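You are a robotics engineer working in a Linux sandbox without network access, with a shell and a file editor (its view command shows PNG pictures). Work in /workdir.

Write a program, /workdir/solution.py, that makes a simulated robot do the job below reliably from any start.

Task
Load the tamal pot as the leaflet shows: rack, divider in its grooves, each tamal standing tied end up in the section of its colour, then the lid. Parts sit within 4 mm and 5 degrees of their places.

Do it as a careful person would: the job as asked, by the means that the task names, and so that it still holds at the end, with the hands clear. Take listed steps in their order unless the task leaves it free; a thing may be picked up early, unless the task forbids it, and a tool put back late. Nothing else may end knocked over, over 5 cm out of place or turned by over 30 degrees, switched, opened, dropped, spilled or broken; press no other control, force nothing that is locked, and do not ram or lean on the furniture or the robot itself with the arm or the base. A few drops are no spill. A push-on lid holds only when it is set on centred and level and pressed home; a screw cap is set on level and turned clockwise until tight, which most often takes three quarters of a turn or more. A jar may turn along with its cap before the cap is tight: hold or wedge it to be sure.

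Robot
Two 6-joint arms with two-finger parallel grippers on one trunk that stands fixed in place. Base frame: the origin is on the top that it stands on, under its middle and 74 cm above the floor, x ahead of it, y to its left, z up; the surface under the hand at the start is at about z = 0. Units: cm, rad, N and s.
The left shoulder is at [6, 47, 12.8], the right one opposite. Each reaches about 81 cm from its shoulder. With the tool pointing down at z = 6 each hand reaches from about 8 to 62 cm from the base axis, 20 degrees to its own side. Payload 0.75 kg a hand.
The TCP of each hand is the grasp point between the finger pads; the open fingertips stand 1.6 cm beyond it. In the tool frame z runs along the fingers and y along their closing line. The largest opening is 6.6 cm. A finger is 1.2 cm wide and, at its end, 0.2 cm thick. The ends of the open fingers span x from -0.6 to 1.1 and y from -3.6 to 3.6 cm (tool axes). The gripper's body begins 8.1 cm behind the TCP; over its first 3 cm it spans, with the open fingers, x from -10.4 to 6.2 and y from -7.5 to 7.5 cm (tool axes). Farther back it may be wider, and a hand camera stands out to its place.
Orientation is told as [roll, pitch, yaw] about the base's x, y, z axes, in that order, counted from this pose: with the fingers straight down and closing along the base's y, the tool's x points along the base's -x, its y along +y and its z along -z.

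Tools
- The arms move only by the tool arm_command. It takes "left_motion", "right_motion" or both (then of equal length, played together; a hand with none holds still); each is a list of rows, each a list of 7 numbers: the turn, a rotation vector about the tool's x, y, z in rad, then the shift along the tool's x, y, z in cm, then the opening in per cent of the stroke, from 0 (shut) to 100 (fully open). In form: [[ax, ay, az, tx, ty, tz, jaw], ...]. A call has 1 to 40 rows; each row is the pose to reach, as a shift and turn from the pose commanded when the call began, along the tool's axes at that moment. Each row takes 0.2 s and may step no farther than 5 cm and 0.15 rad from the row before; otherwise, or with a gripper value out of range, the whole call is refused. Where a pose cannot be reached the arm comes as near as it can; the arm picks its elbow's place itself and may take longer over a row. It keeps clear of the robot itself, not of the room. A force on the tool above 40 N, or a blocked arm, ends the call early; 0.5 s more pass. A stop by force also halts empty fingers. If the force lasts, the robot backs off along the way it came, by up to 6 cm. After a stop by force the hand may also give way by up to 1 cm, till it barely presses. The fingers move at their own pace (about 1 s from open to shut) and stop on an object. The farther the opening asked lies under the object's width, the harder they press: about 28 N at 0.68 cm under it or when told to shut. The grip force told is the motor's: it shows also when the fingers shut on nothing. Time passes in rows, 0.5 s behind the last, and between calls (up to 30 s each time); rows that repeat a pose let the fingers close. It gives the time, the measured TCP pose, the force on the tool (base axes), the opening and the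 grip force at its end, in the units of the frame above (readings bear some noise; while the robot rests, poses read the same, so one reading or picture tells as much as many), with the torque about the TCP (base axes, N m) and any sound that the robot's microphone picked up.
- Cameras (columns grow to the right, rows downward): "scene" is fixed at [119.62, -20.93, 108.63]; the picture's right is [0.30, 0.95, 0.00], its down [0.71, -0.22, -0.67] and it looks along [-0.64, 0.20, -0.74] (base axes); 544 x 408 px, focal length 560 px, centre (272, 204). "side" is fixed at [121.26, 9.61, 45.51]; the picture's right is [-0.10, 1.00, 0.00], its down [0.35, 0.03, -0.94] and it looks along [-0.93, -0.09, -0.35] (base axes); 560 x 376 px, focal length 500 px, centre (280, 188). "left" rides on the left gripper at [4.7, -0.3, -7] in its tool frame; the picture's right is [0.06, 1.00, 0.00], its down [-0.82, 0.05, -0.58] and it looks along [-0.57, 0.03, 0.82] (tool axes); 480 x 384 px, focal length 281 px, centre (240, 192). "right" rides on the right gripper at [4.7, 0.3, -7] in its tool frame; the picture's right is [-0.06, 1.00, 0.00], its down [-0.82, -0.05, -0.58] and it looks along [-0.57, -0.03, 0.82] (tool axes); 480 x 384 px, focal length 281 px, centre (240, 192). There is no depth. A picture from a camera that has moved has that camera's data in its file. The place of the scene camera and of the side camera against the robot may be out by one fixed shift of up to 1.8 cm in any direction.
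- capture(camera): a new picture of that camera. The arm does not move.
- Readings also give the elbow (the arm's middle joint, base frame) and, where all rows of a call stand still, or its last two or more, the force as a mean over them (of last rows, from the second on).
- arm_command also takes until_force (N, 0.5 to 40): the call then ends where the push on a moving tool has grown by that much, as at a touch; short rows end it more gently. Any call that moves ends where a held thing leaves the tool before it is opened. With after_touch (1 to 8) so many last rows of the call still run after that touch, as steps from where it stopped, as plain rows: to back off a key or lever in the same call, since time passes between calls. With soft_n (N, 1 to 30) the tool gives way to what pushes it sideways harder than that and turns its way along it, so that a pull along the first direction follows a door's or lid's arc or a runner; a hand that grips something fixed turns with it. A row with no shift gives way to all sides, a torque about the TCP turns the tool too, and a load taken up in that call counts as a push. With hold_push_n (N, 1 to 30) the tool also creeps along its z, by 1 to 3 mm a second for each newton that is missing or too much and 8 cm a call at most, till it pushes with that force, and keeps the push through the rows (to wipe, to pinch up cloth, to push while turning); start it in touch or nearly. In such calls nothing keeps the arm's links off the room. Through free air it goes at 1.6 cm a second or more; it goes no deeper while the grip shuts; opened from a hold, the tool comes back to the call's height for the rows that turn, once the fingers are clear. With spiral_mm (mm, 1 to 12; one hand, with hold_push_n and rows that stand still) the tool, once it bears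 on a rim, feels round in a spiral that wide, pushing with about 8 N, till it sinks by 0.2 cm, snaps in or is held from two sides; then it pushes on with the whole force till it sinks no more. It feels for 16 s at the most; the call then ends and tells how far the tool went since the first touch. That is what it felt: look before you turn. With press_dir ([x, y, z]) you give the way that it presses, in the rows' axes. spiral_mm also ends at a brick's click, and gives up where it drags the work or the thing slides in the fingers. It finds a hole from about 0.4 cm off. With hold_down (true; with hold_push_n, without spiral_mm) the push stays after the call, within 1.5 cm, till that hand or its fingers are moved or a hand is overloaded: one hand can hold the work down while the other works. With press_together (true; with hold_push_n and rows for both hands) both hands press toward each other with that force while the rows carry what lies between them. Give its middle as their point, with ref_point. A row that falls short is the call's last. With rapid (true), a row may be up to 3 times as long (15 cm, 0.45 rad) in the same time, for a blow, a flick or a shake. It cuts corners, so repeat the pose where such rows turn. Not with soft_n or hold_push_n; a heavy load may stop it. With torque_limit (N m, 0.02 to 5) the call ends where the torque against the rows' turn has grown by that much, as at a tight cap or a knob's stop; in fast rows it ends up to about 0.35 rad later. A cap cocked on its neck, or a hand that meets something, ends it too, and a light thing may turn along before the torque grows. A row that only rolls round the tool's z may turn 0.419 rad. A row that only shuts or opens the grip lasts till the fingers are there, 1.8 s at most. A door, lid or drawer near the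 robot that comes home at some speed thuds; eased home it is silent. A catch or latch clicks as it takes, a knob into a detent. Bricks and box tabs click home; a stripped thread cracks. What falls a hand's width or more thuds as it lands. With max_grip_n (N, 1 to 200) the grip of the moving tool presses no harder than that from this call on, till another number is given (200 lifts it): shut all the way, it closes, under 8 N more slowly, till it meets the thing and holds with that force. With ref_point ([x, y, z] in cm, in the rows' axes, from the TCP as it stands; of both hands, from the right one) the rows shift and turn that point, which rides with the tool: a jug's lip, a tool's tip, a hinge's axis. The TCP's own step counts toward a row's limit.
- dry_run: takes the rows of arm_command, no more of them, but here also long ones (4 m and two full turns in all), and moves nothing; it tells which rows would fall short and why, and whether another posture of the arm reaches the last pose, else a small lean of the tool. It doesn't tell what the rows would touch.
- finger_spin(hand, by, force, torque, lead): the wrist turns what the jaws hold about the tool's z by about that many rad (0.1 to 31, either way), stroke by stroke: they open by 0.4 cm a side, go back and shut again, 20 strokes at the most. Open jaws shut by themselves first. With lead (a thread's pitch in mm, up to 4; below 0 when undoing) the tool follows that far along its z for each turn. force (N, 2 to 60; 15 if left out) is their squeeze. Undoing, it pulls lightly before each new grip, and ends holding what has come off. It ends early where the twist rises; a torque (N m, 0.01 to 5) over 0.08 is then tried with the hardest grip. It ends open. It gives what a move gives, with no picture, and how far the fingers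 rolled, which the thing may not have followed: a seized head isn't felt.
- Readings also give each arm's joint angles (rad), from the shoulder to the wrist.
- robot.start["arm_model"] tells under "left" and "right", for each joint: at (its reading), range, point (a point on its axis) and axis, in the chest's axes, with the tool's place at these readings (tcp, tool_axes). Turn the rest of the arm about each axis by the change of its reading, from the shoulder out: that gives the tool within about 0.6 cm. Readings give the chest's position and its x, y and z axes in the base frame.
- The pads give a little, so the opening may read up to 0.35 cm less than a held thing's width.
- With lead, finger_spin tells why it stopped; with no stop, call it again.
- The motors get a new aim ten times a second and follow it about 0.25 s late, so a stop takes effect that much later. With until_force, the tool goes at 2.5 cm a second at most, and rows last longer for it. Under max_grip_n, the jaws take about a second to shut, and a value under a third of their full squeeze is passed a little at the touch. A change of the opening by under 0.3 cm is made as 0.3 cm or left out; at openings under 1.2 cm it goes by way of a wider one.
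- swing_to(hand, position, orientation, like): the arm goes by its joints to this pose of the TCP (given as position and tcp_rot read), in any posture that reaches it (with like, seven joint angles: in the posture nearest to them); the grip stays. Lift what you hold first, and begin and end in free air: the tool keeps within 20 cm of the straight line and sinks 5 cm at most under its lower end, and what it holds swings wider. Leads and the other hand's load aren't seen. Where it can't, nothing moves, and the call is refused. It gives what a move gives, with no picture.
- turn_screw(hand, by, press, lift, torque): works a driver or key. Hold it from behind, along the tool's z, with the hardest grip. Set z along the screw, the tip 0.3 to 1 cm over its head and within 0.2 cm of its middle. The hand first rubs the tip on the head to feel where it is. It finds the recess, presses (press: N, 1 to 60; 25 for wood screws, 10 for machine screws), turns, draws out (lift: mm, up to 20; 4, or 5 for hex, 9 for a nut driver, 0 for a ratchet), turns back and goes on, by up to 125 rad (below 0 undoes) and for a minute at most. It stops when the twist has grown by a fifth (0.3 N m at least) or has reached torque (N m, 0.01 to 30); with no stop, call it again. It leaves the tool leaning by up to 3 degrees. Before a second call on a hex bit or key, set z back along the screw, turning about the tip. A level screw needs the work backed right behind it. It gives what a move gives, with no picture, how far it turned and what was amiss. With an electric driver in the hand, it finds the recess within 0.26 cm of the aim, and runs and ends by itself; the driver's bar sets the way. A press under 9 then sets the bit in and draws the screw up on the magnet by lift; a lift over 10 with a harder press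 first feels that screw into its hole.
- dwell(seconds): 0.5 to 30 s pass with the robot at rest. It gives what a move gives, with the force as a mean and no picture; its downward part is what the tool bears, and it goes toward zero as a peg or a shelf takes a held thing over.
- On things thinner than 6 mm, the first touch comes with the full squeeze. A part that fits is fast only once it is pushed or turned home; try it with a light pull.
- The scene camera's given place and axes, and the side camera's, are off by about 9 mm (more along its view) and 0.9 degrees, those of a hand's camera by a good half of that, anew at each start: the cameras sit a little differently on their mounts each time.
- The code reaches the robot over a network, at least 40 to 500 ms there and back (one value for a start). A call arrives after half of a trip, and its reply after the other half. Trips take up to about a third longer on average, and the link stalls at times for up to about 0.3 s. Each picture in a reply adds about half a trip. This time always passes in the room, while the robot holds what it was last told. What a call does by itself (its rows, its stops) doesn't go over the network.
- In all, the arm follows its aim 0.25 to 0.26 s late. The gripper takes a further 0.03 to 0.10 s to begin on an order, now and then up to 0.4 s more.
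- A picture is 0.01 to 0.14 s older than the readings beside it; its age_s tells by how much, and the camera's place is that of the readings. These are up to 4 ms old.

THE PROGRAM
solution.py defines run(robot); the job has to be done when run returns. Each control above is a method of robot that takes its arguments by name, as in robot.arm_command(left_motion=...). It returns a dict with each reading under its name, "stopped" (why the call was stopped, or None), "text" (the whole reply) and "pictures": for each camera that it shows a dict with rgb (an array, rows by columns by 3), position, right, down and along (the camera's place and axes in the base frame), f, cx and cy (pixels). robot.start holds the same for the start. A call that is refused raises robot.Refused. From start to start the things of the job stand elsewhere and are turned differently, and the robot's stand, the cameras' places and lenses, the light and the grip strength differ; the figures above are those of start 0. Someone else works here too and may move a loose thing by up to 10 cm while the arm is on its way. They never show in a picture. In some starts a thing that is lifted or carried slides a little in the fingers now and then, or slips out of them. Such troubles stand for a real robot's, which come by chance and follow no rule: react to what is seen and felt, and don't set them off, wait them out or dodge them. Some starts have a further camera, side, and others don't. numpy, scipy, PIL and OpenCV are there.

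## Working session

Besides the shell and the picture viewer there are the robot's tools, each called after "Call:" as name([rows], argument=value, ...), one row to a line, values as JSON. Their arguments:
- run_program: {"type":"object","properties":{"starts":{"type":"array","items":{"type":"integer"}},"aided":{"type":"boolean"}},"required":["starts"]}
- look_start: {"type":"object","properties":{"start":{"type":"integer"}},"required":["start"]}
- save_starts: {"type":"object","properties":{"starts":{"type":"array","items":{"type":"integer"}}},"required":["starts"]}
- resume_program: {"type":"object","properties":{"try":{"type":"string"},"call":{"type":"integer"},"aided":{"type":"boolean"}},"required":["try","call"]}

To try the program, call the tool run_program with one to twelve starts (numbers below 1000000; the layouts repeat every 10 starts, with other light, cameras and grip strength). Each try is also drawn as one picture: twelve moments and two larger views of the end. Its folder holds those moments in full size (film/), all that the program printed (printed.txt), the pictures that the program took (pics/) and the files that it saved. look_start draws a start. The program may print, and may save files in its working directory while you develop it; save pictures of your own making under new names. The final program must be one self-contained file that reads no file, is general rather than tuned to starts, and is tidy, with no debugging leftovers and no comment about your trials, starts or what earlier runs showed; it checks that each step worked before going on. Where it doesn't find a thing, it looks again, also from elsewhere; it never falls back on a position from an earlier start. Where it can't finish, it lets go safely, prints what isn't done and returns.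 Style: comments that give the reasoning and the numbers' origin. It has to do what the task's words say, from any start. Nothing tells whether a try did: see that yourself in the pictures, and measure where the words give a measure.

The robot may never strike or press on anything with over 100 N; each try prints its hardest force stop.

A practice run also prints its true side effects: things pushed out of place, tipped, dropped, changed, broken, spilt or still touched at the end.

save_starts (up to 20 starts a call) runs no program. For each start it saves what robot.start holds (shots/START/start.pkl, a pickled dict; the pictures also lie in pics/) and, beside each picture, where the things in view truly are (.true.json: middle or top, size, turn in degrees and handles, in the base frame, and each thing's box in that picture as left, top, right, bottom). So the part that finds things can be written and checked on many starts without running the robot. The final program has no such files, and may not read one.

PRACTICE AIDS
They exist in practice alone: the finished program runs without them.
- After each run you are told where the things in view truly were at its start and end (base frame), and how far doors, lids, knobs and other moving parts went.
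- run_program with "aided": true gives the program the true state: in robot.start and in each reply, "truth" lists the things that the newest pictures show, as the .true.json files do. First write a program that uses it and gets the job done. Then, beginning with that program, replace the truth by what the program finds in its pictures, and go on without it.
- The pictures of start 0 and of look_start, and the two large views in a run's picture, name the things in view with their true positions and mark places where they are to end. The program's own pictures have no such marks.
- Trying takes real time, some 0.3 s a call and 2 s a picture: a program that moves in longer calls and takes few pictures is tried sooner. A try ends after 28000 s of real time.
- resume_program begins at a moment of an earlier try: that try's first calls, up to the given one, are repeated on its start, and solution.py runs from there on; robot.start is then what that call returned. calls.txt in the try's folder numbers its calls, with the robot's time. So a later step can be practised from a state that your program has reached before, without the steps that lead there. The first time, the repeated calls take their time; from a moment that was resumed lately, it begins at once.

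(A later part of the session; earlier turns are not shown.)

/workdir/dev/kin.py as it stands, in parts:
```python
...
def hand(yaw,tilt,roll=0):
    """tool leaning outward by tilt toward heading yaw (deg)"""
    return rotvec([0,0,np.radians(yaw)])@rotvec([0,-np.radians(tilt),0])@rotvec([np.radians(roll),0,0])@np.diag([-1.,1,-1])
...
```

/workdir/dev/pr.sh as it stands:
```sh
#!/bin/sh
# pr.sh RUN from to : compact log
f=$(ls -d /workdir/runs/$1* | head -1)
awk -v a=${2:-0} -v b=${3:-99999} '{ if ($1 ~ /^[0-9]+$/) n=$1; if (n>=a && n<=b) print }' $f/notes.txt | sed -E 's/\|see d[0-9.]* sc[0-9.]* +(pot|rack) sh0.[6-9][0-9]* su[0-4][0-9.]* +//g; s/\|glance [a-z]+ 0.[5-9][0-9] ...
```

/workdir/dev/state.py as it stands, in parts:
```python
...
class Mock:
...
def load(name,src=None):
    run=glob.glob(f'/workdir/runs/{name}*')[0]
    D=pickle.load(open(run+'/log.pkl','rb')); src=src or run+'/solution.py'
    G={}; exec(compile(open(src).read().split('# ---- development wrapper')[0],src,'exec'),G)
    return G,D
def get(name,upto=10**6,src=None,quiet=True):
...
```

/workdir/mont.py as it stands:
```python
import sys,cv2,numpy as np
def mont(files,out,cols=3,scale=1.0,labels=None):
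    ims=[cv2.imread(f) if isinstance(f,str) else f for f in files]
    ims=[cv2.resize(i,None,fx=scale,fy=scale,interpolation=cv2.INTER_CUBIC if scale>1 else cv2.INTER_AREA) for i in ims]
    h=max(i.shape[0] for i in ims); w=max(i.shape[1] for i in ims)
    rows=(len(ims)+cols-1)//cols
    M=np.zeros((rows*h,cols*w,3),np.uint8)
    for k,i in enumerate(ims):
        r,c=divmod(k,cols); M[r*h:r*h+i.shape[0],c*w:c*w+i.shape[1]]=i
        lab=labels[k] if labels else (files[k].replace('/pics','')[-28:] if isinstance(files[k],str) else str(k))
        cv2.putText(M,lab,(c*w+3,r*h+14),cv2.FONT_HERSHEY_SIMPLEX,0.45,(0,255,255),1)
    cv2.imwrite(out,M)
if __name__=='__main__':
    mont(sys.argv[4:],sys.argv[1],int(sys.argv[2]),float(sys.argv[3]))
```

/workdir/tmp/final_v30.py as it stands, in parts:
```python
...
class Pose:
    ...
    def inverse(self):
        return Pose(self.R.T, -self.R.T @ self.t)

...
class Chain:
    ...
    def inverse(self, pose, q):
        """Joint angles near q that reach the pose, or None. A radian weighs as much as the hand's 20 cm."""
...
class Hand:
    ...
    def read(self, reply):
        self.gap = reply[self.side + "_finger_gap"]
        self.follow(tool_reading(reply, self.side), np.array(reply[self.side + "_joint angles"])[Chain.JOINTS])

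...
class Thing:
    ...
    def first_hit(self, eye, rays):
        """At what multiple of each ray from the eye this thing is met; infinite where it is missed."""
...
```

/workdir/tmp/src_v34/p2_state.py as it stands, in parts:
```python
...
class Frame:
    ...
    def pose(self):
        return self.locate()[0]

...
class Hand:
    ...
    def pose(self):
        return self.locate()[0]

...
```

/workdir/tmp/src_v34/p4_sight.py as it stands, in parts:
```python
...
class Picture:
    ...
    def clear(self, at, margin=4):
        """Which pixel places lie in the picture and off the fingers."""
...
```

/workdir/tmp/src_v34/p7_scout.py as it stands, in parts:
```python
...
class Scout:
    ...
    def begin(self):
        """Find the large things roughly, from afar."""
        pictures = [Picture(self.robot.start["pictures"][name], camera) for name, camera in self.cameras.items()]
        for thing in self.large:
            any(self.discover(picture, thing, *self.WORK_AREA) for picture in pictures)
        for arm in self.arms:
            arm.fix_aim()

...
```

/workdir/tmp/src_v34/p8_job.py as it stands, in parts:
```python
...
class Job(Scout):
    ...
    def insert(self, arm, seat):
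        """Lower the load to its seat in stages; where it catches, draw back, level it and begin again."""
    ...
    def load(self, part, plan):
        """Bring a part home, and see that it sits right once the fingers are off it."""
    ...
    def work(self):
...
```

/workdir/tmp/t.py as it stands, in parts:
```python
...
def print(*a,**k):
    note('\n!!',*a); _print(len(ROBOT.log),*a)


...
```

View /workdir/tmp/m.png

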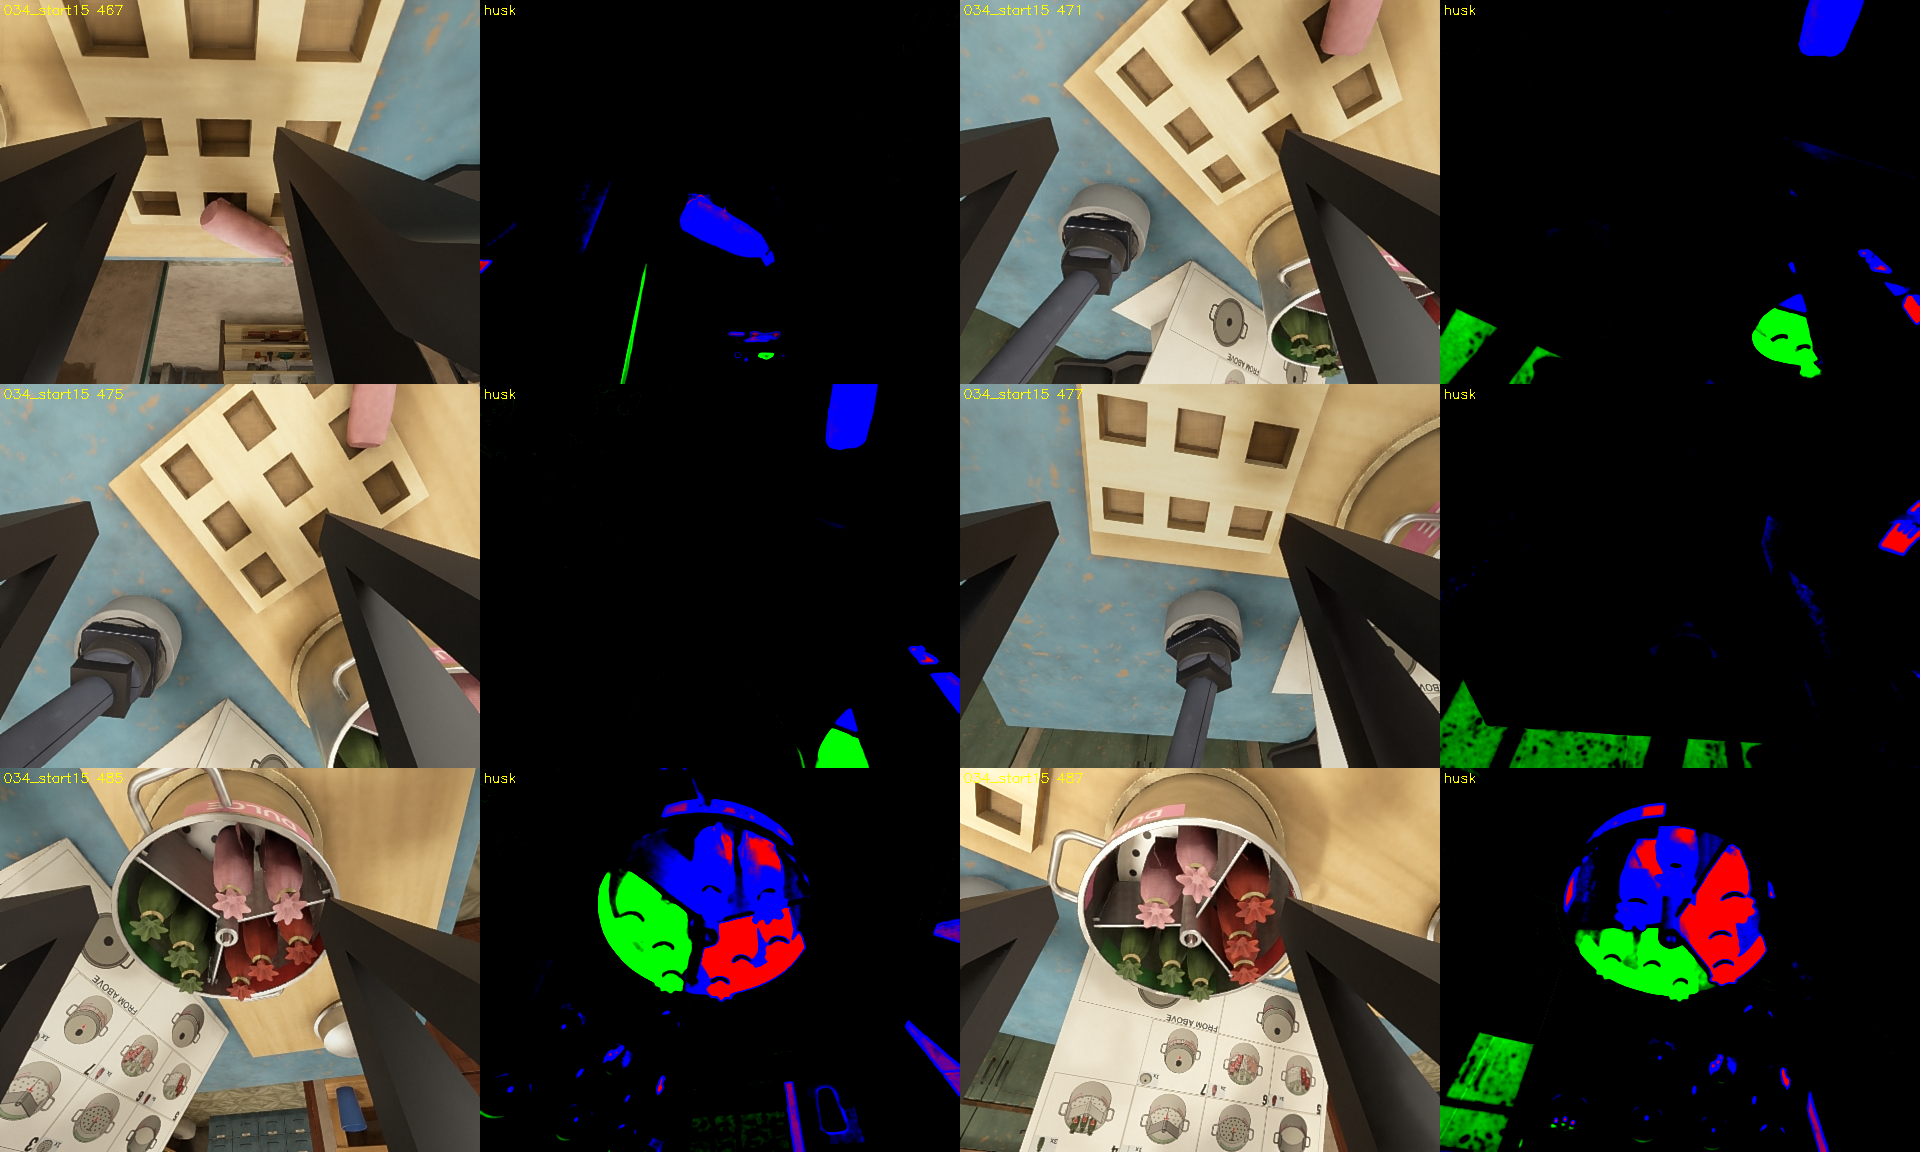

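```bash
cd /workdir && dev/pr.sh 034_start15 112 332 | grep -vE '\|(to|land|gap [0-9.]+$)' | cut -c1-230
```

```text
114 |see d0.37 sc0.54 sh0.73 su1.4 
117 |see d0.10 sc0.72 sh0.79 su1.4 
121 |gap 2.64 |load sc0.61 ang0 [-0.09 0. 0.05] sh0.73 su1.6 
!! INJECT green tamal [23.6 17.3 19.6]
TROUBLE 
!! injected slip.
127 |glance leaflet 0.76
129 |see d0.40 sc0.73 sh0.81 su0.6 |see d0.31 sc0.68 sh0.85 su0.6 |see d0.29 sc0.32 sh0.00 su0.0 REJ
131 |see d0.24 sc0.66 sh0.74 su1.4 |see d0.11 sc0.47 sh0.48 su1.5 |see d0.29 sc0.62 sh0.70 su0.8 
133 |see d0.26 sc0.68 sh0.73 su1.8 |see d0.12 sc0.58 sh0.84 su2.9 |see d0.11 sc0.21 red tamal NO
135 |see d0.26 sc0.69 sh0.80 su0.8 |see d0.12 sc0.61 sh0.81 su0.5 |see d0.12 sc0.72 sh0.84 su2.8 |hunt green tamal sc0.68 [23.56 17.09 2.85] axis [ 0. -0. 1.]
== green tamal risk 4.4 left yaw -136 lean 30 seat 0 [23.57 17.09 2.85]
140 |see d0.39 sc0.63 sh0.76 su2.3 
143 |see d0.11 sc0.71 sh0.72 su1.9 
147 |gap 2.6 |load sc0.69 ang1 [-0.48 -0. 0.59] sh0.67 su1.9 
150 |gap 2.6 |load sc0.66 ang0 [ 0.13 0. -0.18] sh0.74 su1.4 sh0.65 su1.2 |at [ 4.23 3.4 14.68] tilt [ 0.59 -1.46] yaw 0.4 [0.8, -1.1, -0.7]
157 |see d0.23 sc0.56 sh0.64 su0.9 |see d0.23 sc0.41 sh0.56 su1.4 |home [4.72 3.36 3.11] tilt [-0.84 0.09] yaw 0.3
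== green tamal risk 4.6 left yaw 44 lean 30 seat 180 [ 4.53 18.61 1.22]
162 |see d0.35 sc0.61 sh0.72 su1.1 
164 |see d0.10 sc0.69 sh0.77 su1.4 
167 |gap 2.64 |load sc0.65 ang0 [-0.37 -0. 0.56] sh0.80 su0.9 
170 |gap 2.64 |load sc0.67 ang1 [-0. 0. 0.] sh0.87 su1.9 sh0.72 su1.5 |at [ 3.84 0.14 14.54] tilt [-0.18 -1.38] yaw -179.5 [-0.4, 0.9, -2.1]
178 |see d0.23 sc0.59 sh0.76 su0.8 |see d0.24 sc0.41 sh0.62 su1.6 |home [3.75 0.07 3.08] tilt [-0.68 -0.62] yaw -179.7
== green tamal risk 5.3 left yaw -136 lean 20 seat 0 [13.74 19.24 1.2 ]
183 |see d0.26 sc0.67 sh0.74 su2.1 
186 |see d0.10 sc0.71 sh0.76 su1.5 
190 |gap 2.67 |load sc0.69 ang0 [-0.5 -0. 0.39] sh0.79 su1.4 
!! INJECT green tamal [14.8 16.7 12.8]
TROUBLE 
!! injected slip.
196 |glance leaflet 0.75
198 |see d0.30 sc0.71 sh0.88 su0.4 |see d0.28 sc0.68 sh0.87 su0.5 |see d0.32 sc0.58 sh0.87 su4.9 
200 |see d0.24 sc0.73 sh0.65 su1.2 |see d0.12 sc0.57 sh0.70 su0.6 |see d0.14 sc0.55 sh0.70 su0.5 
202 |see d0.25 sc0.65 sh0.76 su0.9 |see d0.14 sc0.62 sh0.72 su1.3 |see d0.10 sc0.62 sh0.78 su0.7 
204 |see d0.26 sc0.73 sh0.80 su1.1 |see d0.12 sc0.70 sh0.76 su1.7 |see d0.09 sc0.71 sh0.84 su0.7 |hunt green tamal sc0.71 [15.72 18.69 4.25] axis [ 0.83 0.55 -0.02] 
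== RESCUE green tamal risk 11.2 left lean 60 at 4.3 tool [-0.46 -0.25 -0.85] end [50.99 1.62 1.2 ] 0.0 [ 0.43 -0.75 -0.5 ]
209 |see d0.63 sc0.74 sh0.84 su1.1 
212 |see d0.13 sc0.70 sh0.62 su2.4 
220 |gap 3.32 |swing sc0.55 tilt 106 |load sc0.57 ang10 [ 0.31 0.08 -0.74] sh0.61 su1.2 
221 |swing sc0.57 tilt 101 |load sc0.55 ang2 [0.09 0. 0.05] sh0.58 su0.5 
223 |swing sc0.55 tilt 7 |load sc0.55 ang11 [-1.1 0.02 0.27] sh0.57 su2.2 
224 |see d0.41 sc0.35 sh0.75 su3.7 
228 |swing sc0.65 tilt 0 |load sc0.65 ang0 [-0.34 -0. 0.12] sh0.70 su1.8 
229 |see d0.23 sc0.68 sh0.87 su0.8 
233 |swing sc0.67 tilt 1 |load sc0.66 ang1 [-0.28 -0. 0.04] sh0.60 su1.7 |down [0.14 0.25 0.29] 2.3350558294417656
236 |glance leaflet 0.74
239 |see d0.31 sc0.04 pot NO |see d0.30 sc0.00 red tamal NO |see d0.32 sc0.00 red tamal NO
241 |see d0.28 sc0.25 pot NO |see d0.28 sc0.00 red tamal NO |see d0.30 sc0.00 red tamal NO
243 |see d0.32 sc0.05 pot NO |see d0.30 sc0.00 red tamal NO |see d0.33 sc0.00 red tamal NO
245 |see d0.35 sc0.00 pot NO |see d0.33 sc0.00 red tamal NO |see d0.36 sc0.00 red tamal NO |hunt green tamal sc0.71 [51.17 1.46 1.55] axis [-0.02 0.02 1. ]
247 |see d0.18 sc0.54 sh0.85 su0.3 |see d0.17 sc0.54 sh0.77 su1.0 
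== green tamal risk 6.3 left yaw -56 lean 35 seat 0 [51.06 1.57 1.54]
252 |see d0.42 sc0.54 sh0.71 su0.9 
255 |see d0.13 sc0.70 sh0.81 su2.3 
260 |gap 2.57 |load sc0.67 ang0 [-0.22 -0. 0.39] sh0.79 su1.6 
263 |gap 2.57 |load sc0.68 ang2 [ 0.08 0. -0.06] sh0.87 su2.6 sh0.70 su1.1 |at [ 4.47 -3.31 14.43] tilt [-0.05 -3.49] yaw 0.1 [-0.2, 0.0, -1.2]
271 |see d0.23 sc0.38 sh0.78 su1.2 |see d0.24 sc0.49 sh0.77 su1.2 |home [ 4.69 -3.54 3.12] tilt [-0.2 0.43] yaw -0.4
== red tamal risk 5.4 left yaw -136 lean 35 seat -60 [14.72 28.6 1.18]
276 |see d0.35 sc0.55 sh0.58 su0.7 
279 |see d0.11 sc0.38 sh0.59 su1.4 
284 |gap 2.64 |load sc0.68 ang0 [-0.35 0. 0.37] sh0.67 su1.7 
288 |see d0.31 sc0.25 pot NO |gap 2.64 |load sc0.67 ang1 [ 0.08 0. -0.06] sh0.82 su1.3 sh0.65 su1.2 |at [ 0.31 5.42 14.49] tilt [0.69 0.58] yaw -59.8 [-3.3, 3.1, -2.2]
298 |see d0.23 sc0.65 sh0.75 su1.8 |see d0.24 sc0.47 sh0.55 su1.4 |home [0.61 5.69 3.12] tilt [-0.91 -0.69] yaw -59.6
== red tamal risk 4.1 left yaw -138 lean 35 seat -60 [18.14 15.17 1.17]
303 |see d0.22 sc0.52 sh0.68 su1.3 
305 |see d0.09 sc0.68 sh0.71 su2.0 
308 |gap 2.7 |load sc0.67 ang0 [-0.08 0. 0.06] sh0.70 su1.7 
311 |gap 2.7 |load sc0.68 ang5 [ 0.02 0. -0.14] sh0.89 su1.4 sh0.70 su1.2 |at [-2.1 3.49 14.63] tilt [-2.12 -1.93] yaw -59.9 [-1.9, 1.3, -1.6]
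319 |see d0.23 sc0.60 sh0.71 su1.3 |see d0.23 sc0.39 sh0.68 su1.6 |home [-2.04 3.27 3.09] tilt [-0.66 0.46] yaw -59.3
== red tamal risk 5.3 left yaw -136 lean 30 seat -60 [13.28 10.27 1.22]
324 |see d0.21 sc0.56 sh0.65 su1.5 
327 |see d0.10 sc0.72 sh0.75 su0.7 
```

```bash
cd /workdir && python3 - <<'EOF'
import pickle,numpy as np
np.set_printoptions(precision=1,suppress=True)
D=pickle.load(open('runs/034_start15/log.pkl','rb'))
last=None
for i,(n,k,r) in enumerate(D['log']):
    if isinstance(r,str) or 'truth' not in r: continue
    T=[t for t in r['truth'] if 'pink' in str(t.get('name'))] if isinstance(r['truth'],list) else r['truth']
    if i==5: print(r['truth'][0] if isinstance(r['truth'],list) else r['truth'])
    s=sorted(tuple(np.round(t['middle'],0)) for t in T)
    if 100<i<470 and len(s)==3 and s!=last: print(i+1,n,[tuple(map(float,x)) for x in s]); last=s
EOF
```

```text
Traceback (most recent call last):
  File "<stdin>", line 9, in <module>
  File "<stdin>", line 9, in <genexpr>
KeyError: 'middle'
```

```bash
cd /workdir && python3 - <<'EOF'
import pickle,numpy as np
np.set_printoptions(precision=1,suppress=True)
D=pickle.load(open('runs/034_start15/log.pkl','rb'))
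print(D['start']['truth'][2])
last=None
for i,(n,k,r) in enumerate(D['log']):
    if isinstance(r,str) or 'truth' not in r: continue
    T=[t for t in r['truth'] if 'pink' in str(t.get('name'))]
    key=[k for k in T[0] if 'mid' in k][0] if T else None
    s=sorted(tuple(np.round(t[key],0)) for t in T)
    if 100<i<470 and len(s)==3 and s!=last: print(i+1,n,[tuple(map(float,x)) for x in s]); last=s
EOF
```

```text
{'name': 'green tamal', 'centre': [13.4, 19.1, 6.4], 'size': [3.6, 2.8, 10.4], 'yaw': 135.0, 'tilt': 0, 'foot_top_z': [1.2, 11.6]}Traceback (most recent call last):
  File "<stdin>", line 9, in <module>
IndexError: list index out of range
```

```bash
cd /workdir && python3 - <<'EOF'
import pickle,numpy as np
np.set_printoptions(precision=1,suppress=True)
D=pickle.load(open('runs/034_start15/log.pkl','rb'))
last=None
for i,(n,k,r) in enumerate(D['log']):
    if isinstance(r,str) or 'truth' not in r: continue
    T=[t for t in r['truth'] if 'pink' in str(t.get('name'))]
    s=sorted((*map(round,t['centre']),round(t['tilt'])) for t in T)
    if 100<i<470 and len(s)==3 and s!=last: print(i+1,n,s); last=s
EOF
```

```text
102 arm_command [(8, 14, 6, 0), (9, 23, 6, 0), (18, 24, 6, 0)]
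192 arm_command [(8, 14, 6, 0), (9, 23, 6, 0), (19, 26, 6, 28)]
211 arm_command [(8, 14, 6, 0), (9, 23, 6, 0), (18, 26, 6, 39)]
213 arm_command [(8, 14, 6, 0), (9, 23, 6, 0), (18, 26, 6, 40)]
214 arm_command [(8, 14, 6, 0), (9, 23, 6, 0), (18, 27, 6, 41)]
215 arm_command [(8, 14, 6, 0), (9, 23, 6, 0), (18, 27, 6, 43)]
216 arm_command [(8, 14, 6, 0), (9, 23, 6, 0), (18, 27, 6, 45)]
217 arm_command [(8, 14, 6, 0), (9, 23, 6, 0), (18, 27, 6, 47)]
218 arm_command [(8, 14, 6, 0), (9, 23, 6, 0), (18, 27, 6, 45)]
316 arm_command [(8, 14, 6, 0), (9, 23, 6, 0), (18, 27, 6, 46)]
358 arm_command [(8, 14, 6, 0), (9, 24, 18, 0), (18, 27, 6, 46)]
360 arm_command [(8, 14, 6, 0), (18, 27, 6, 46), (30, 4, 21, 1)]
363 arm_command [(8, 14, 6, 0), (18, 27, 6, 46), (30, 4, 20, 1)]
364 arm_command [(8, 14, 6, 0), (18, 27, 6, 46), (30, 4, 20, 0)]
365 arm_command [(8, 14, 6, 0), (18, 27, 6, 46), (30, 4, 10, 1)]
366 arm_command [(8, 14, 6, 0), (18, 27, 6, 46), (30, 4, 10, 0)]
367 arm_command [(8, 14, 6, 0), (18, 27, 6, 46), (30, 4, 9, 1)]
368 arm_command [(8, 14, 6, 0), (18, 27, 6, 46), (30, 4, 9, 0)]
382 arm_command [(8, 14, 6, 1), (18, 27, 6, 46), (30, 4, 9, 0)]
383 arm_command [(8, 14, 18, 1), (18, 27, 6, 46), (30, 4, 9, 0)]
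386 arm_command [(18, 27, 6, 46), (30, 4, 9, 0), (46, -8, 17, 0)]
389 arm_command [(18, 27, 6, 46), (30, 4, 9, 0), (46, -8, 17, 1)]
390 arm_command [(18, 27, 6, 46), (30, 4, 9, 0), (46, -8, 9, 1)]
391 capture [(18, 27, 6, 46), (30, 4, 9, 0), (46, -9, 9, 1)]
393 arm_command [(18, 27, 6, 48), (30, 4, 9, 0), (46, -8, 6, 2)]
395 arm_command [(18, 27, 6, 48), (30, 4, 9, 0), (46, -8, 6, 1)]
396 arm_command [(18, 27, 6, 48), (30, 4, 9, 0), (46, -8, 6, 0)]
416 arm_command [(18, 27, 6, 52), (30, 4, 9, 0), (46, -8, 6, 2)]
417 arm_command [(18, 27, 6, 55), (30, 4, 9, 0), (46, -8, 17, 2)]
421 arm_command [(18, 27, 6, 55), (30, 4, 9, 0), (46, -9, 17, 2)]
422 arm_command [(18, 27, 6, 55), (30, 4, 9, 0), (46, -9, 10, 2)]
426 arm_command [(18, 27, 6, 55), (30, 4, 9, 0), (46, -9, 7, 2)]
428 arm_command [(18, 27, 6, 56), (30, 4, 9, 0), (46, -9, 6, 0)]
429 arm_command [(18, 27, 6, 58), (30, 4, 9, 0), (46, -9, 6, 0)]
449 arm_command [(18, 27, 6, 58), (30, 4, 9, 0), (46, -9, 6, 1)]
450 arm_command [(18, 27, 6, 58), (30, 4, 9, 0), (46, -9, 17, 1)]
452 arm_command [(18, 27, 6, 58), (26, 3, 21, 1), (30, 4, 9, 0)]
456 arm_command [(18, 27, 6, 58), (26, 2, 21, 1), (30, 4, 9, 0)]
457 arm_command [(18, 27, 6, 58), (26, 2, 11, 1), (30, 4, 9, 0)]
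458 arm_command [(18, 27, 6, 58), (26, 2, 10, 1), (30, 4, 9, 0)]
459 arm_command [(18, 27, 5, 60), (27, 2, 9, 1), (30, 4, 9, 0)]
460 arm_command [(18, 28, 4, 91), (26, 2, 9, 0), (30, 4, 9, 0)]
```

```bash
cd /workdir && head -c 3500 runs/034_start15/notes.txt | cut -c1-700; cat > tmp/q.py <<'EOF'
import sys; sys.path.insert(0,'/workdir/dev')
import state,numpy as np
np.set_printoptions(precision=2,suppress=True)
G,job,D=state.get('034_start15',372)
for t in job.tamales: print(t.name,t.pose.t,round(t.pose.tilt),t in job.things,t in job.sure,t in job.done, bool(t.frame.parent))
EOF
OPENBLAS_NUM_THREADS=1 python3 tmp/q.py
```

```text
0 |disc pot sc0.75 [25.3  -1.25] pot sh0.79 su1.8  |disc rack sc0.77 [ 41.94 -19.17] rack sh0.96 su0.8  |disc divider sc0.68 [49.36  0.57] divider sh0.91 su0.3  |disc lid sc0.75 [ 61.85 -17.38] lid sh0.94 su0.4  |disc leaflet sc0.76 [ 26.2  -22.05] leaflet sh0.84 su1.1 
4 fingers sh0.84 su3.3  |see d2.38 sc0.75  pot sh0.84 su2.8 
6 |see d0.51 sc0.77  pot sh0.75 su2.1 
8 |see d0.27 sc0.76  pot sh0.79 su3.6 
10 fingers sh0.91 su4.4  |see d2.24 sc0.75  pot sh0.92 su2.3 
12 |see d0.44 sc0.70  pot sh0.93 su1.5 
14 |see d0.50 sc0.76  pot sh0.79 su1.6 
17 |disc red tamal sc0.71 [13.14 10.05] red tamal sh0.79 su0.5 
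19 |disc green tamal sc0.69 [ 4.37 18.81] green tamal sh0.80 su1.5  |disc green tamal sc0.52 [13.48 19.38] green tamal sh0.57 su0.5  |disc green tamal sc0.28 [ 1.77 18.61] |see d0.23 sc0.71  red tamal sh0.77 su0.8  |disc red tamal sc0.65 [18.05 15.15] red tamal sh0.82 su0.6  |disc red tamal sc0.28 [12.03  7.46] |disc pink tamal sc0.64 [ 8.69 14.44] pink tamal sh0.62 su0.5  |disc pink tamal sc0.35 [ 6.55 12.95] pink tamal sh0.21 su0.2 REJ |disc pink tamal sc0.18 [12.38  7.31] |disc pink tamal sc0.35 [ 6.55 12.95] pink tamal sh0.21 su0.2 REJ |disc pink tamal sc0.18 [12.38  7.31]
21 |see d0.28 sc0.57  green tamal sh0.68 su0.7  |see d0.14 sc0.69  green tamal sh0.62 su2.1  |disc green tamal sc0.32 [16.25 18.07] |see d0.14 sc0.68  red tamal sh0.80 su1.1  |see d0.12 sc0.69  red tamal sh0.63 su2.3  |disc red tamal sc0.72 [14.48 28.72] red tamal sh0.67 su0.9  |see d0.10 sc0.58  pink tamal sh0.78 su2.2  |disc pink tamal sc0.65 [ 9.43 23.68] pink tamal sh0.74 su0.9  |disc pink tamal sc0.45 [ 9.75 12.03] pink tamal sh0.41 su0.2 
24 |disc green tamal sc0.65 [22.9  19.97] green tamal sh0.79 su0.5 
26 |see d0.29 sc0.71  green tamal sh0.80 su0.8  |see d0.13 sc0.61  green tamal sh0.87 su2.0  |see d0.20 sc0.66  green tamal sh0.65 su1.2  |see d0.11 sc0.73  red tamal sh0.70 su1.3  |see d0.09 sc0.69  red tamal sh0.70 su2.3  |see d0.08 sc0.44  red tamal sh0.18 su0.7 REJ |disc red tamal sc0.48 [14.73 28.52] red tamal sh0.60 su0.6  |see d0.09 sc0.64  pink tamal sh0.90 su0.6  |see d0.08 sc0.53  pink tamal sh0.72 su1.6  |see d0.10 sc0.10 pink tamal NO |disc pink tamal sc0.60 [18.51 24.51] pink tamal sh0.29 su0.4 REJ |disc pink tamal sc0.39 [ 7.25 11.81] pink tamal sh0.32 su0.7 REJ |disc pink tamal sc0.30 [ 7.38 21.98]
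28 |see d0.27 sc0.57  green tamal sh0.74 su0.8  |see d0.12 sc0.63  green tamal sh0.78 su1.1  |see d0.10 sc0.66  green tamal sh0.77 su0.7  |see d0.09 sc0.71  red tamal sh0.78 su1.0  |see d0.09 sc0.70  red tamal sh0.73 su1.1  |see d0.08 sc0.65  red tamal sh0.43 su4.5  |see d0.07 sc0.67  pink tamal sh0.85 su0.8  |see d0.07 sc0.61  pink tamal sh0.39 su1.0  |see d0.54 sc0.47  pink tamal sh0.45 su1.3  |yaw 133.96466863046888
29 |glance pot 0.76 |glance rack 0.77 |glance divider 0.72 |glance lid 0.75 |glance leaflet 0.75
31 |see d0.35 sc0.75  rack sh0.95 su4.5  
== rack risk 0.3 right yaw 60 lean 25 seat 151 [ 42.82 -17.8    1.21]
33 |see d0.41 sc0.74  pot sh0.83 su1.5 
35 |see d0.26 sc0.61  rack sh0.90 su3.3 
37 |see d0.11 sc0.65  rack sh0.91 su1.5 
38 |gap 0.68
40 |gap 0.68 |load sc0.62 ang0 [-0.37 -0.    0.39] rack sh0.89 su0.9 
43 |see d0.07 sc0.57  pot sh0.77 su2.1  |see d0.29 sc0.00 pot NO |gap 0.68 |load sc0.60 ang1 [ 0.12 -0.    0.27] rack sh0.74 su5.3  rack sh0.87 su3.0  |at [ 0.21 -0.6  12.36] tilt [-0.38  0.19] yaw 150.4 [-1.0, -1.0, -2.7]
44 |to [0.  0.  6.5]
47 |see d0.06 sc0.74  pot sh0.88 su1.5  |see d0.16 sc0.64  pot sh0.95 su0.9  |ga
green tamal [25.72 -3.6   4.23] 1 True False True True
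green tamal [22.5  -1.7   4.25] 0 True False True True
green tamal [27.47 -6.46  4.25] 1 True False True True
red tamal [33.65  1.46  4.26] 0 True False True True
red tamal [32.07 -1.7   4.26] 1 True False True True
red tamal [31.93 -5.28  4.28] 1 True False True True
pink tamal [ 9.05 14.49  1.22] 0 True True False False
pink tamal [30.41  4.35  4.24] 1 True False True True
pink tamal [ 9.06 14.45  1.24] 0 True True False False
```

Call:
save_starts(starts=[120,121,122,123,124,125,126,127,128,129,130,131,132,133,134,135,136,137,138,139])

```text
shots/120: start.pkl, pics/000_scene.true.json, pics/000_right.true.json, pics/000_left.true.json, pics/000_side.true.json
shots/121: start.pkl, pics/000_scene.true.json, pics/000_right.true.json, pics/000_left.true.json, pics/000_side.true.json
shots/122: start.pkl, pics/000_scene.true.json, pics/000_right.true.json, pics/000_left.true.json, pics/000_side.true.json
shots/123: start.pkl, pics/000_scene.true.json, pics/000_right.true.json, pics/000_left.true.json, pics/000_side.true.json
shots/124: start.pkl, pics/000_scene.true.json, pics/000_right.true.json, pics/000_left.true.json, pics/000_side.true.json
shots/125: start.pkl, pics/000_scene.true.json, pics/000_right.true.json, pics/000_left.true.json, pics/000_side.true.json
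shots/126: start.pkl, pics/000_scene.true.json, pics/000_right.true.json, pics/000_left.true.json, pics/000_side.true.json
start 127: the simulator could not run this start; take another
shots/128: start.pkl, pics/000_scene.true.json, pics/000_right.true.json, pics/000_left.true.json, pics/000_side.true.json
shots/129: start.pkl, pics/000_scene.true.json, pics/000_right.true.json, pics/000_left.true.json, pics/000_side.true.json
shots/130: start.pkl, pics/000_scene.true.json, pics/000_right.true.json, pics/000_left.true.json, pics/000_side.true.json
shots/131: start.pkl, pics/000_scene.true.json, pics/000_right.true.json, pics/000_left.true.json, pics/000_side.true.json
shots/132: start.pkl, pics/000_scene.true.json, pics/000_right.true.json, pics/000_left.true.json, pics/000_side.true.json
shots/133: start.pkl, pics/000_scene.true.json, pics/000_right.true.json, pics/000_left.true.json, pics/000_side.true.json
shots/134: start.pkl, pics/000_scene.true.json, pics/000_right.true.json, pics/000_left.true.json, pics/000_side.true.json
shots/135: start.pkl, pics/000_scene.true.json, pics/000_right.true.json, pics/000_left.true.json, pics/000_side.true.json
shots/136: start.pkl, pics/000_scene.true.json, pics/000_right.true.json, pics/000_left.true.json, pics/000_side.true.json
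shots/137: start.pkl, pics/000_scene.true.json, pics/000_right.true.json, pics/000_left.true.json, pics/000_side.true.json
shots/138: start.pkl, pics/000_scene.true.json, pics/000_right.true.json, pics/000_left.true.json, pics/000_side.true.json
shots/139: start.pkl, pics/000_scene.true.json, pics/000_right.true.json, pics/000_left.true.json, pics/000_side.true.json
```

```bash
cd /workdir && python3 - <<'EOF'
import glob,cv2,os
from mont import mont
fs=sorted(glob.glob('shots/*/pics/000_left.png'),key=lambda f:int(f.split('/')[1]))
print(len(fs))
mont(fs[:56],'tmp/m.png',8,0.5,[f.split('/')[1] for f in fs])
EOF
cat shots/100/pics/000_left.json; head -c 900 shots/100/pics/000_left.true.json
```

```text
53
{"position": [27.22, 26.64, 31.81], "right": [-0.0572, 0.9983, 0.0143], "down": [0.8242, 0.0392, 0.5649], "along": [0.5634, 0.0441, -0.825], "f": 280.7, "cx": 240.0, "cy": 192.0, "age_s": 0.017}{"time_s": 0.0, "things": [{"name": "steaming rack", "centre": [42.8, -18.0, 7.5], "size": [15.5, 15.3, 12.5], "yaw": 135.0, "tilt": 0, "foot_top_z": [1.2, 13.7]}, {"name": "pot divider", "centre": [50.2, 3.2, 5.8], "size": [14.6, 12.7, 9.2], "yaw": -165.0, "tilt": 0, "foot_top_z": [1.2, 10.4]}, {"name": "green tamal", "centre": [13.4, 19.1, 6.4], "size": [3.6, 2.8, 10.4], "yaw": 135.0, "tilt": 0, "foot_top_z": [1.2, 11.6]}, {"name": "green tamal", "centre": [22.6, 19.8, 6.4], "size": [3.6, 2.8, 10.4], "yaw": 135.0, "tilt": 0, "foot_top_z": [1.2, 11.6]}, {"name": "green tamal", "centre": [4.2, 18.4, 6.4], "size": [3.6, 2.8, 10.4], "yaw": 135.0, "tilt": 0, "foot_top_z": [1.2, 11.6]}, {"name": "red tamal", "centre": [14.1, 28.3, 6.4], "size": [3.6, 2.8, 10.4], "yaw": 135.0, "tilt": 0, "foot_top_z": [1.2, 11.6]}, {"name": "red tamal", "centre": [12.7, 9.9, 6.4], "size": [3.6, 2.8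, 10.4], "y
```

View /workdir/tmp/m.png

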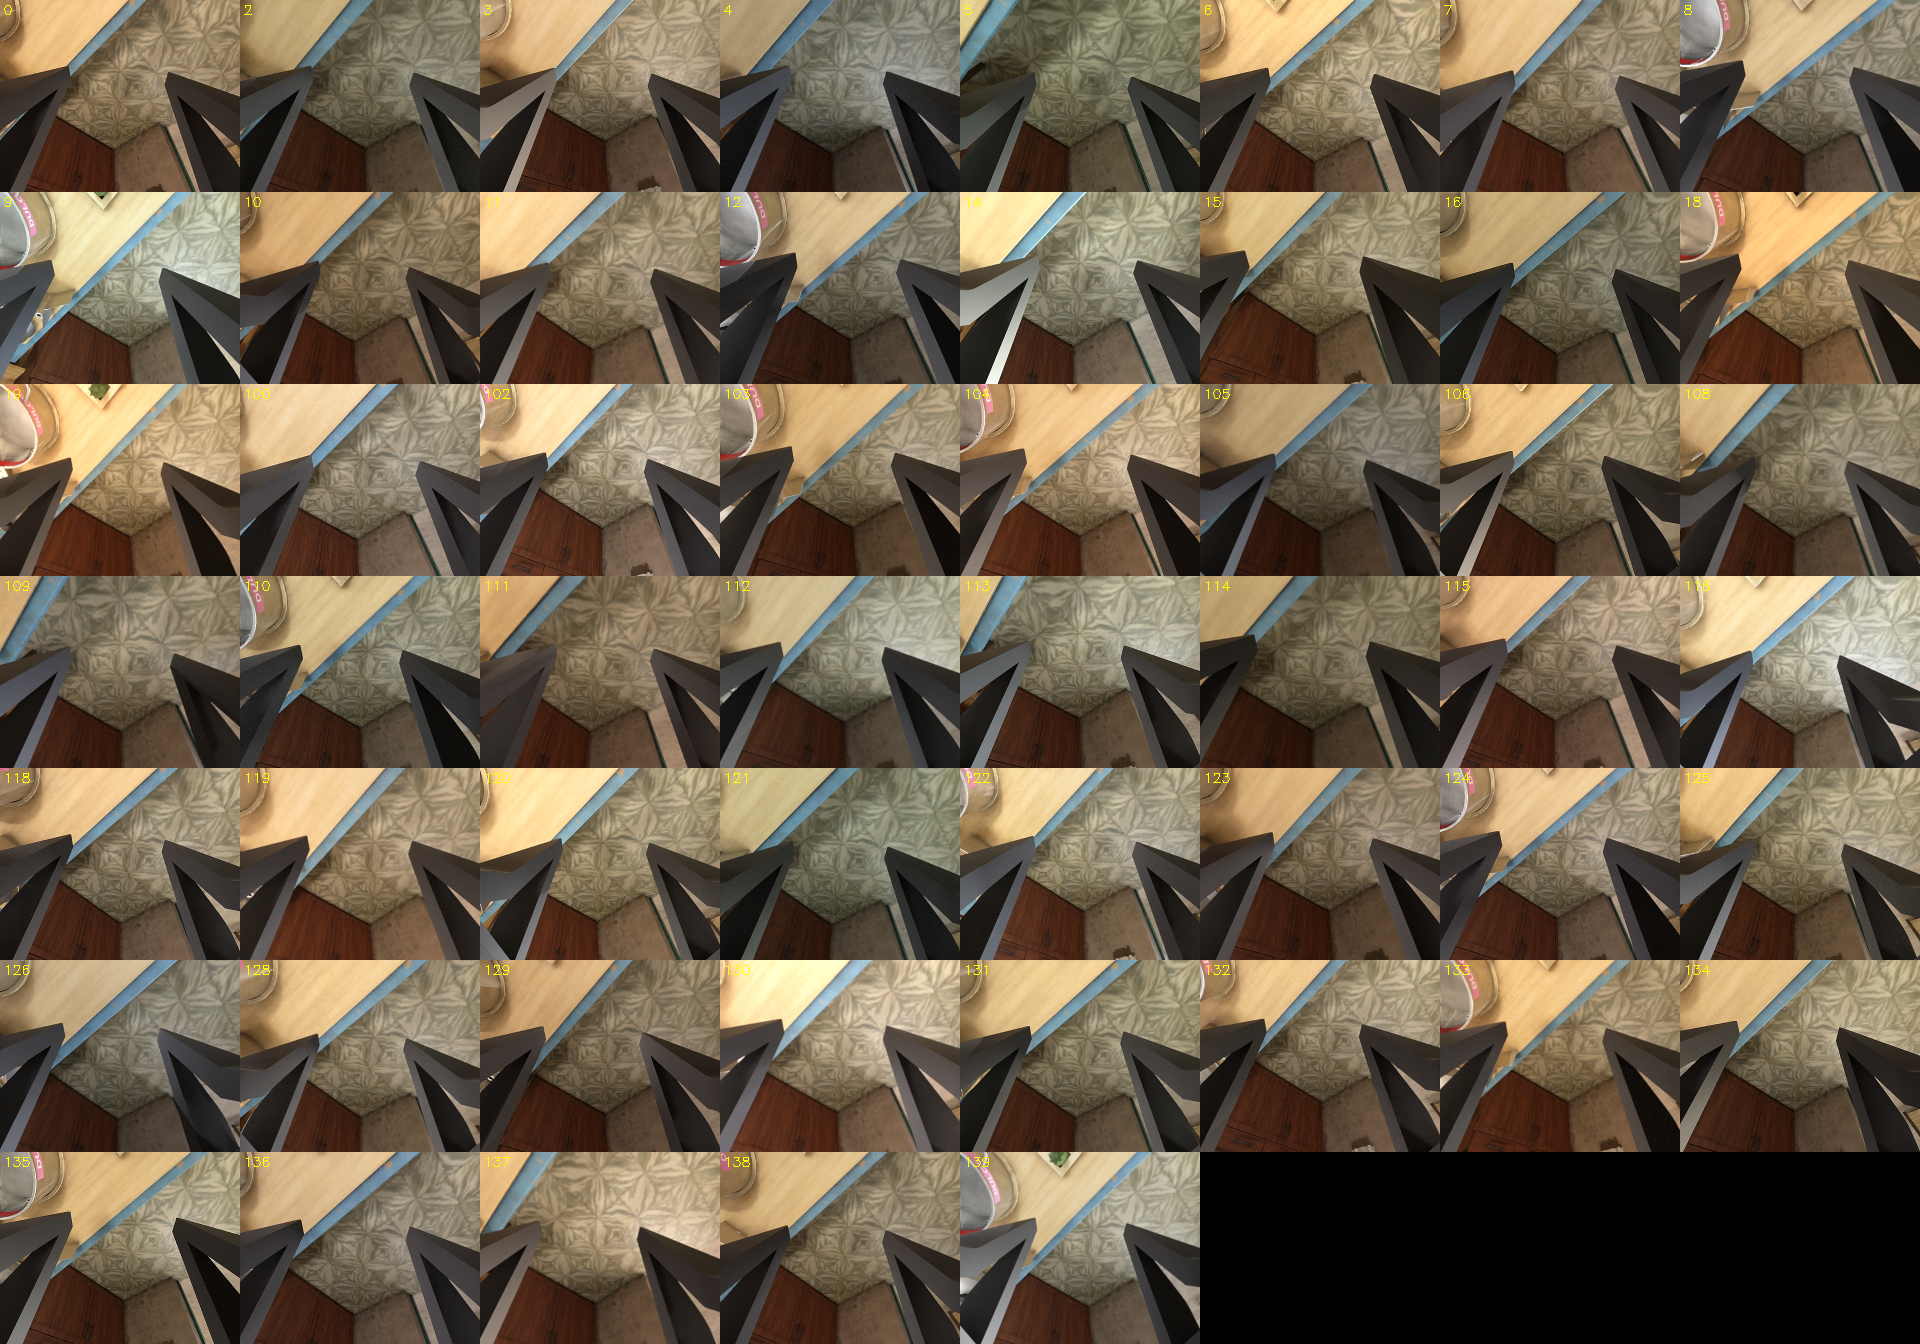

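```bash
cd /workdir && cat > dev/labels.py <<'EOF'
"""labels.py RUN [upto]: replays a try, and stores for each hand picture the believed camera and things"""
import sys,pickle,glob,io,contextlib,numpy as np
sys.path.insert(0,'/workdir/dev'); from state import *
name=sys.argv[1]; upto=int(sys.argv[2]) if len(sys.argv)>2 else 10**6
G,D=load(name); out=[]; last={}
oi=G['Picture'].__init__
def pi(s,*a,**k): oi(s,*a,**k); last['pic']=s; last['n']=len(M.log)
G['Picture'].__init__=pi
def hook():
    p=last.pop('pic',None)
    if p is None or last['n']==0: return
    n,k,r=D['log'][last['n']-1]; cam=p.camera.pose; p.clear(p.centre)
    out.append(dict(n=last['n'],cam=k['camera'],R=cam.R,t=cam.t,f=p.f,centre=p.centre,rgb=r['pictures'][k['camera']]['rgb'],clear=np.packbits(p.maps['clear']),
      things=[(t.name,t.pose.R,t.pose.t,'hand' if isinstance(t.frame.parent,G['Hand']) else 'pot' if t.frame.parent else '') for t in job.things],
      balls=[a.balls(a.hand.q,a.hand.gap) for a in job.arms if a.side!=k['camera']],surveyed=job.surveyed))
G['ECHO']=False; M=G['ROBOT']=Mock(D,upto,hook); job=G['Job'](M)
with contextlib.redirect_stdout(io.StringIO()):
    try: job.begin(); job.work()
    except (End,G['Missing']): pass
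pickle.dump(out,open(f'/workdir/tmp/lab/{name}.pkl','wb')); print(name,len(out),len(M.log),len(D['log']))
EOF
mkdir -p tmp/lab; export OPENBLAS_NUM_THREADS=1; (echo 034_start14 680; echo 034_start19 420; echo 034_start18 461; echo 034_start11 480) | xargs -P2 -L1 timeout 560 python3 dev/labels.py
```

```text
034_start19 182 420 1247
034_start14 282 675 677
034_start18 188 459 461
034_start11 191 478 480
```

```bash
cd /workdir && export OPENBLAS_NUM_THREADS=1; (for r in 029_start3 029_start30 029_start31 029_start32 029_start35 029_start36 029_start38 033_start10 033_start16 033_start7 034_start12 034_start15; do echo $r 480; done) | sed 's/029_start3 /029_start3 /' > tmp/list.txt; sed -i "s#run=glob.glob(f'/workdir/runs/{name}\*')\[0\]#run=sorted(glob.glob(f'/workdir/runs/{name}*'))[0]#" dev/state.py; (xargs -P2 -L1 python3 dev/labels.py < tmp/list.txt > tmp/lab.out 2>&1 &) ; cat > dev/masks.py <<'EOF'
"""label images from the stored beliefs: 1..3 husks, 4 board or tray, 5 other near things, 0 unknown"""
import pickle,numpy as np,cv2
G={}; exec(open('/workdir/tmp/final_v30.py').read(),G)
Pose,UP,norm,unit=G['Pose'],G['UP'],G['norm'],G['unit']
T={c+' tamal':G['Tamal'](c) for c in G['COLOURS']}
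O={'pot':G['Pot']('pot'),'rack':G['Rack']('r'),'divider':G['Divider']('d'),'lid':G['Lid']('l')}
def labels(e,step=2):
    h,w=e['rgb'].shape[:2]; cam=Pose(e['R'],e['t'])
    v,u=np.mgrid[0:h:step,0:w:step]; rays=np.c_[(u.ravel()-e['centre'][0])/e['f'],(v.ravel()-e['centre'][1])/e['f'],np.ones(u.size)]@cam.R.T
    depth=np.full(len(rays),np.inf); lab=np.zeros(len(rays),int); where=np.zeros(len(rays),int); near=np.zeros(u.shape,np.uint8)
    s=(1.2-cam.t[2])/rays[:,2]; p=cam.t+s[:,None]*rays; loc=Pose(G['turn_z'](135),(36.4,-0.4,0)).inverse()(p)
    on=(s>0)&(np.abs(loc[:,0])<38)&(np.abs(loc[:,1])<11); lab[on]=4; depth[on]=s[on]
    for name,R,t,par in e['things']:
        th=T.get(name) or O.get(name)
        if th is None: continue
        into=Pose(R,t).inverse(); hit=th.first_hit(into(cam.t),rays@R)
        if name in T:
            z=(into(cam.t)+np.where(np.isfinite(hit),hit,0)[:,None]*(rays@R))[:,2]
            good=np.isfinite(hit)&(hit<depth); depth[good]=hit[good]
            lab[good]=np.where(((z>2.3)&(z<8.2)|(z>9.6))[good],1+th.number,0); where[good]={'':0,'hand':1,'pot':2}[par]
            pts=cam.inverse()(Pose(R,t)(th.skin.reshape(-1,3)*[1.25,1.25,1.2]))
            if pts[:,2].min()>0.5: cv2.fillConvexPoly(near,cv2.convexHull(((e['f']*pts[:,:2]/pts[:,2:]+e['centre'])/step).astype(np.int32)),1)
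        else:
            good=np.isfinite(hit)&(hit<depth); depth[good]=hit[good]; lab[good]=5 if name!='pot' else 6
    lab[(lab>=4)&(near.ravel()>0)]=0
    for b in e['balls']: lab[G['passes'](cam.t,cam.t+rays*np.minimum(depth,200)[:,None],b)]=0
    clear=np.unpackbits(e['clear'])[:h*w].reshape(h,w)[::step,::step]
    return lab.reshape(u.shape)*clear,where.reshape(u.shape)
EOF
cat > tmp/q.py <<'EOF'
import sys; sys.path[:0]=['/workdir/dev','/workdir']
from masks import *; from mont import mont
E=pickle.load(open('tmp/lab/034_start14.pkl','rb')); ims=[]
pal=np.array([(0,0,0),(0,255,0),(0,0,255),(255,0,255),(0,200,200),(200,200,200),(100,100,100)],np.uint8)
for e in [e for e in E if e['cam']=='left'][3:100:12]:
    l,_=labels(e); ims+=[e['rgb'][::2,::2,::-1],pal[l]]
mont(ims,'tmp/m.png',8,1)
EOF
python3 tmp/q.py
```

```text
(no output)
```

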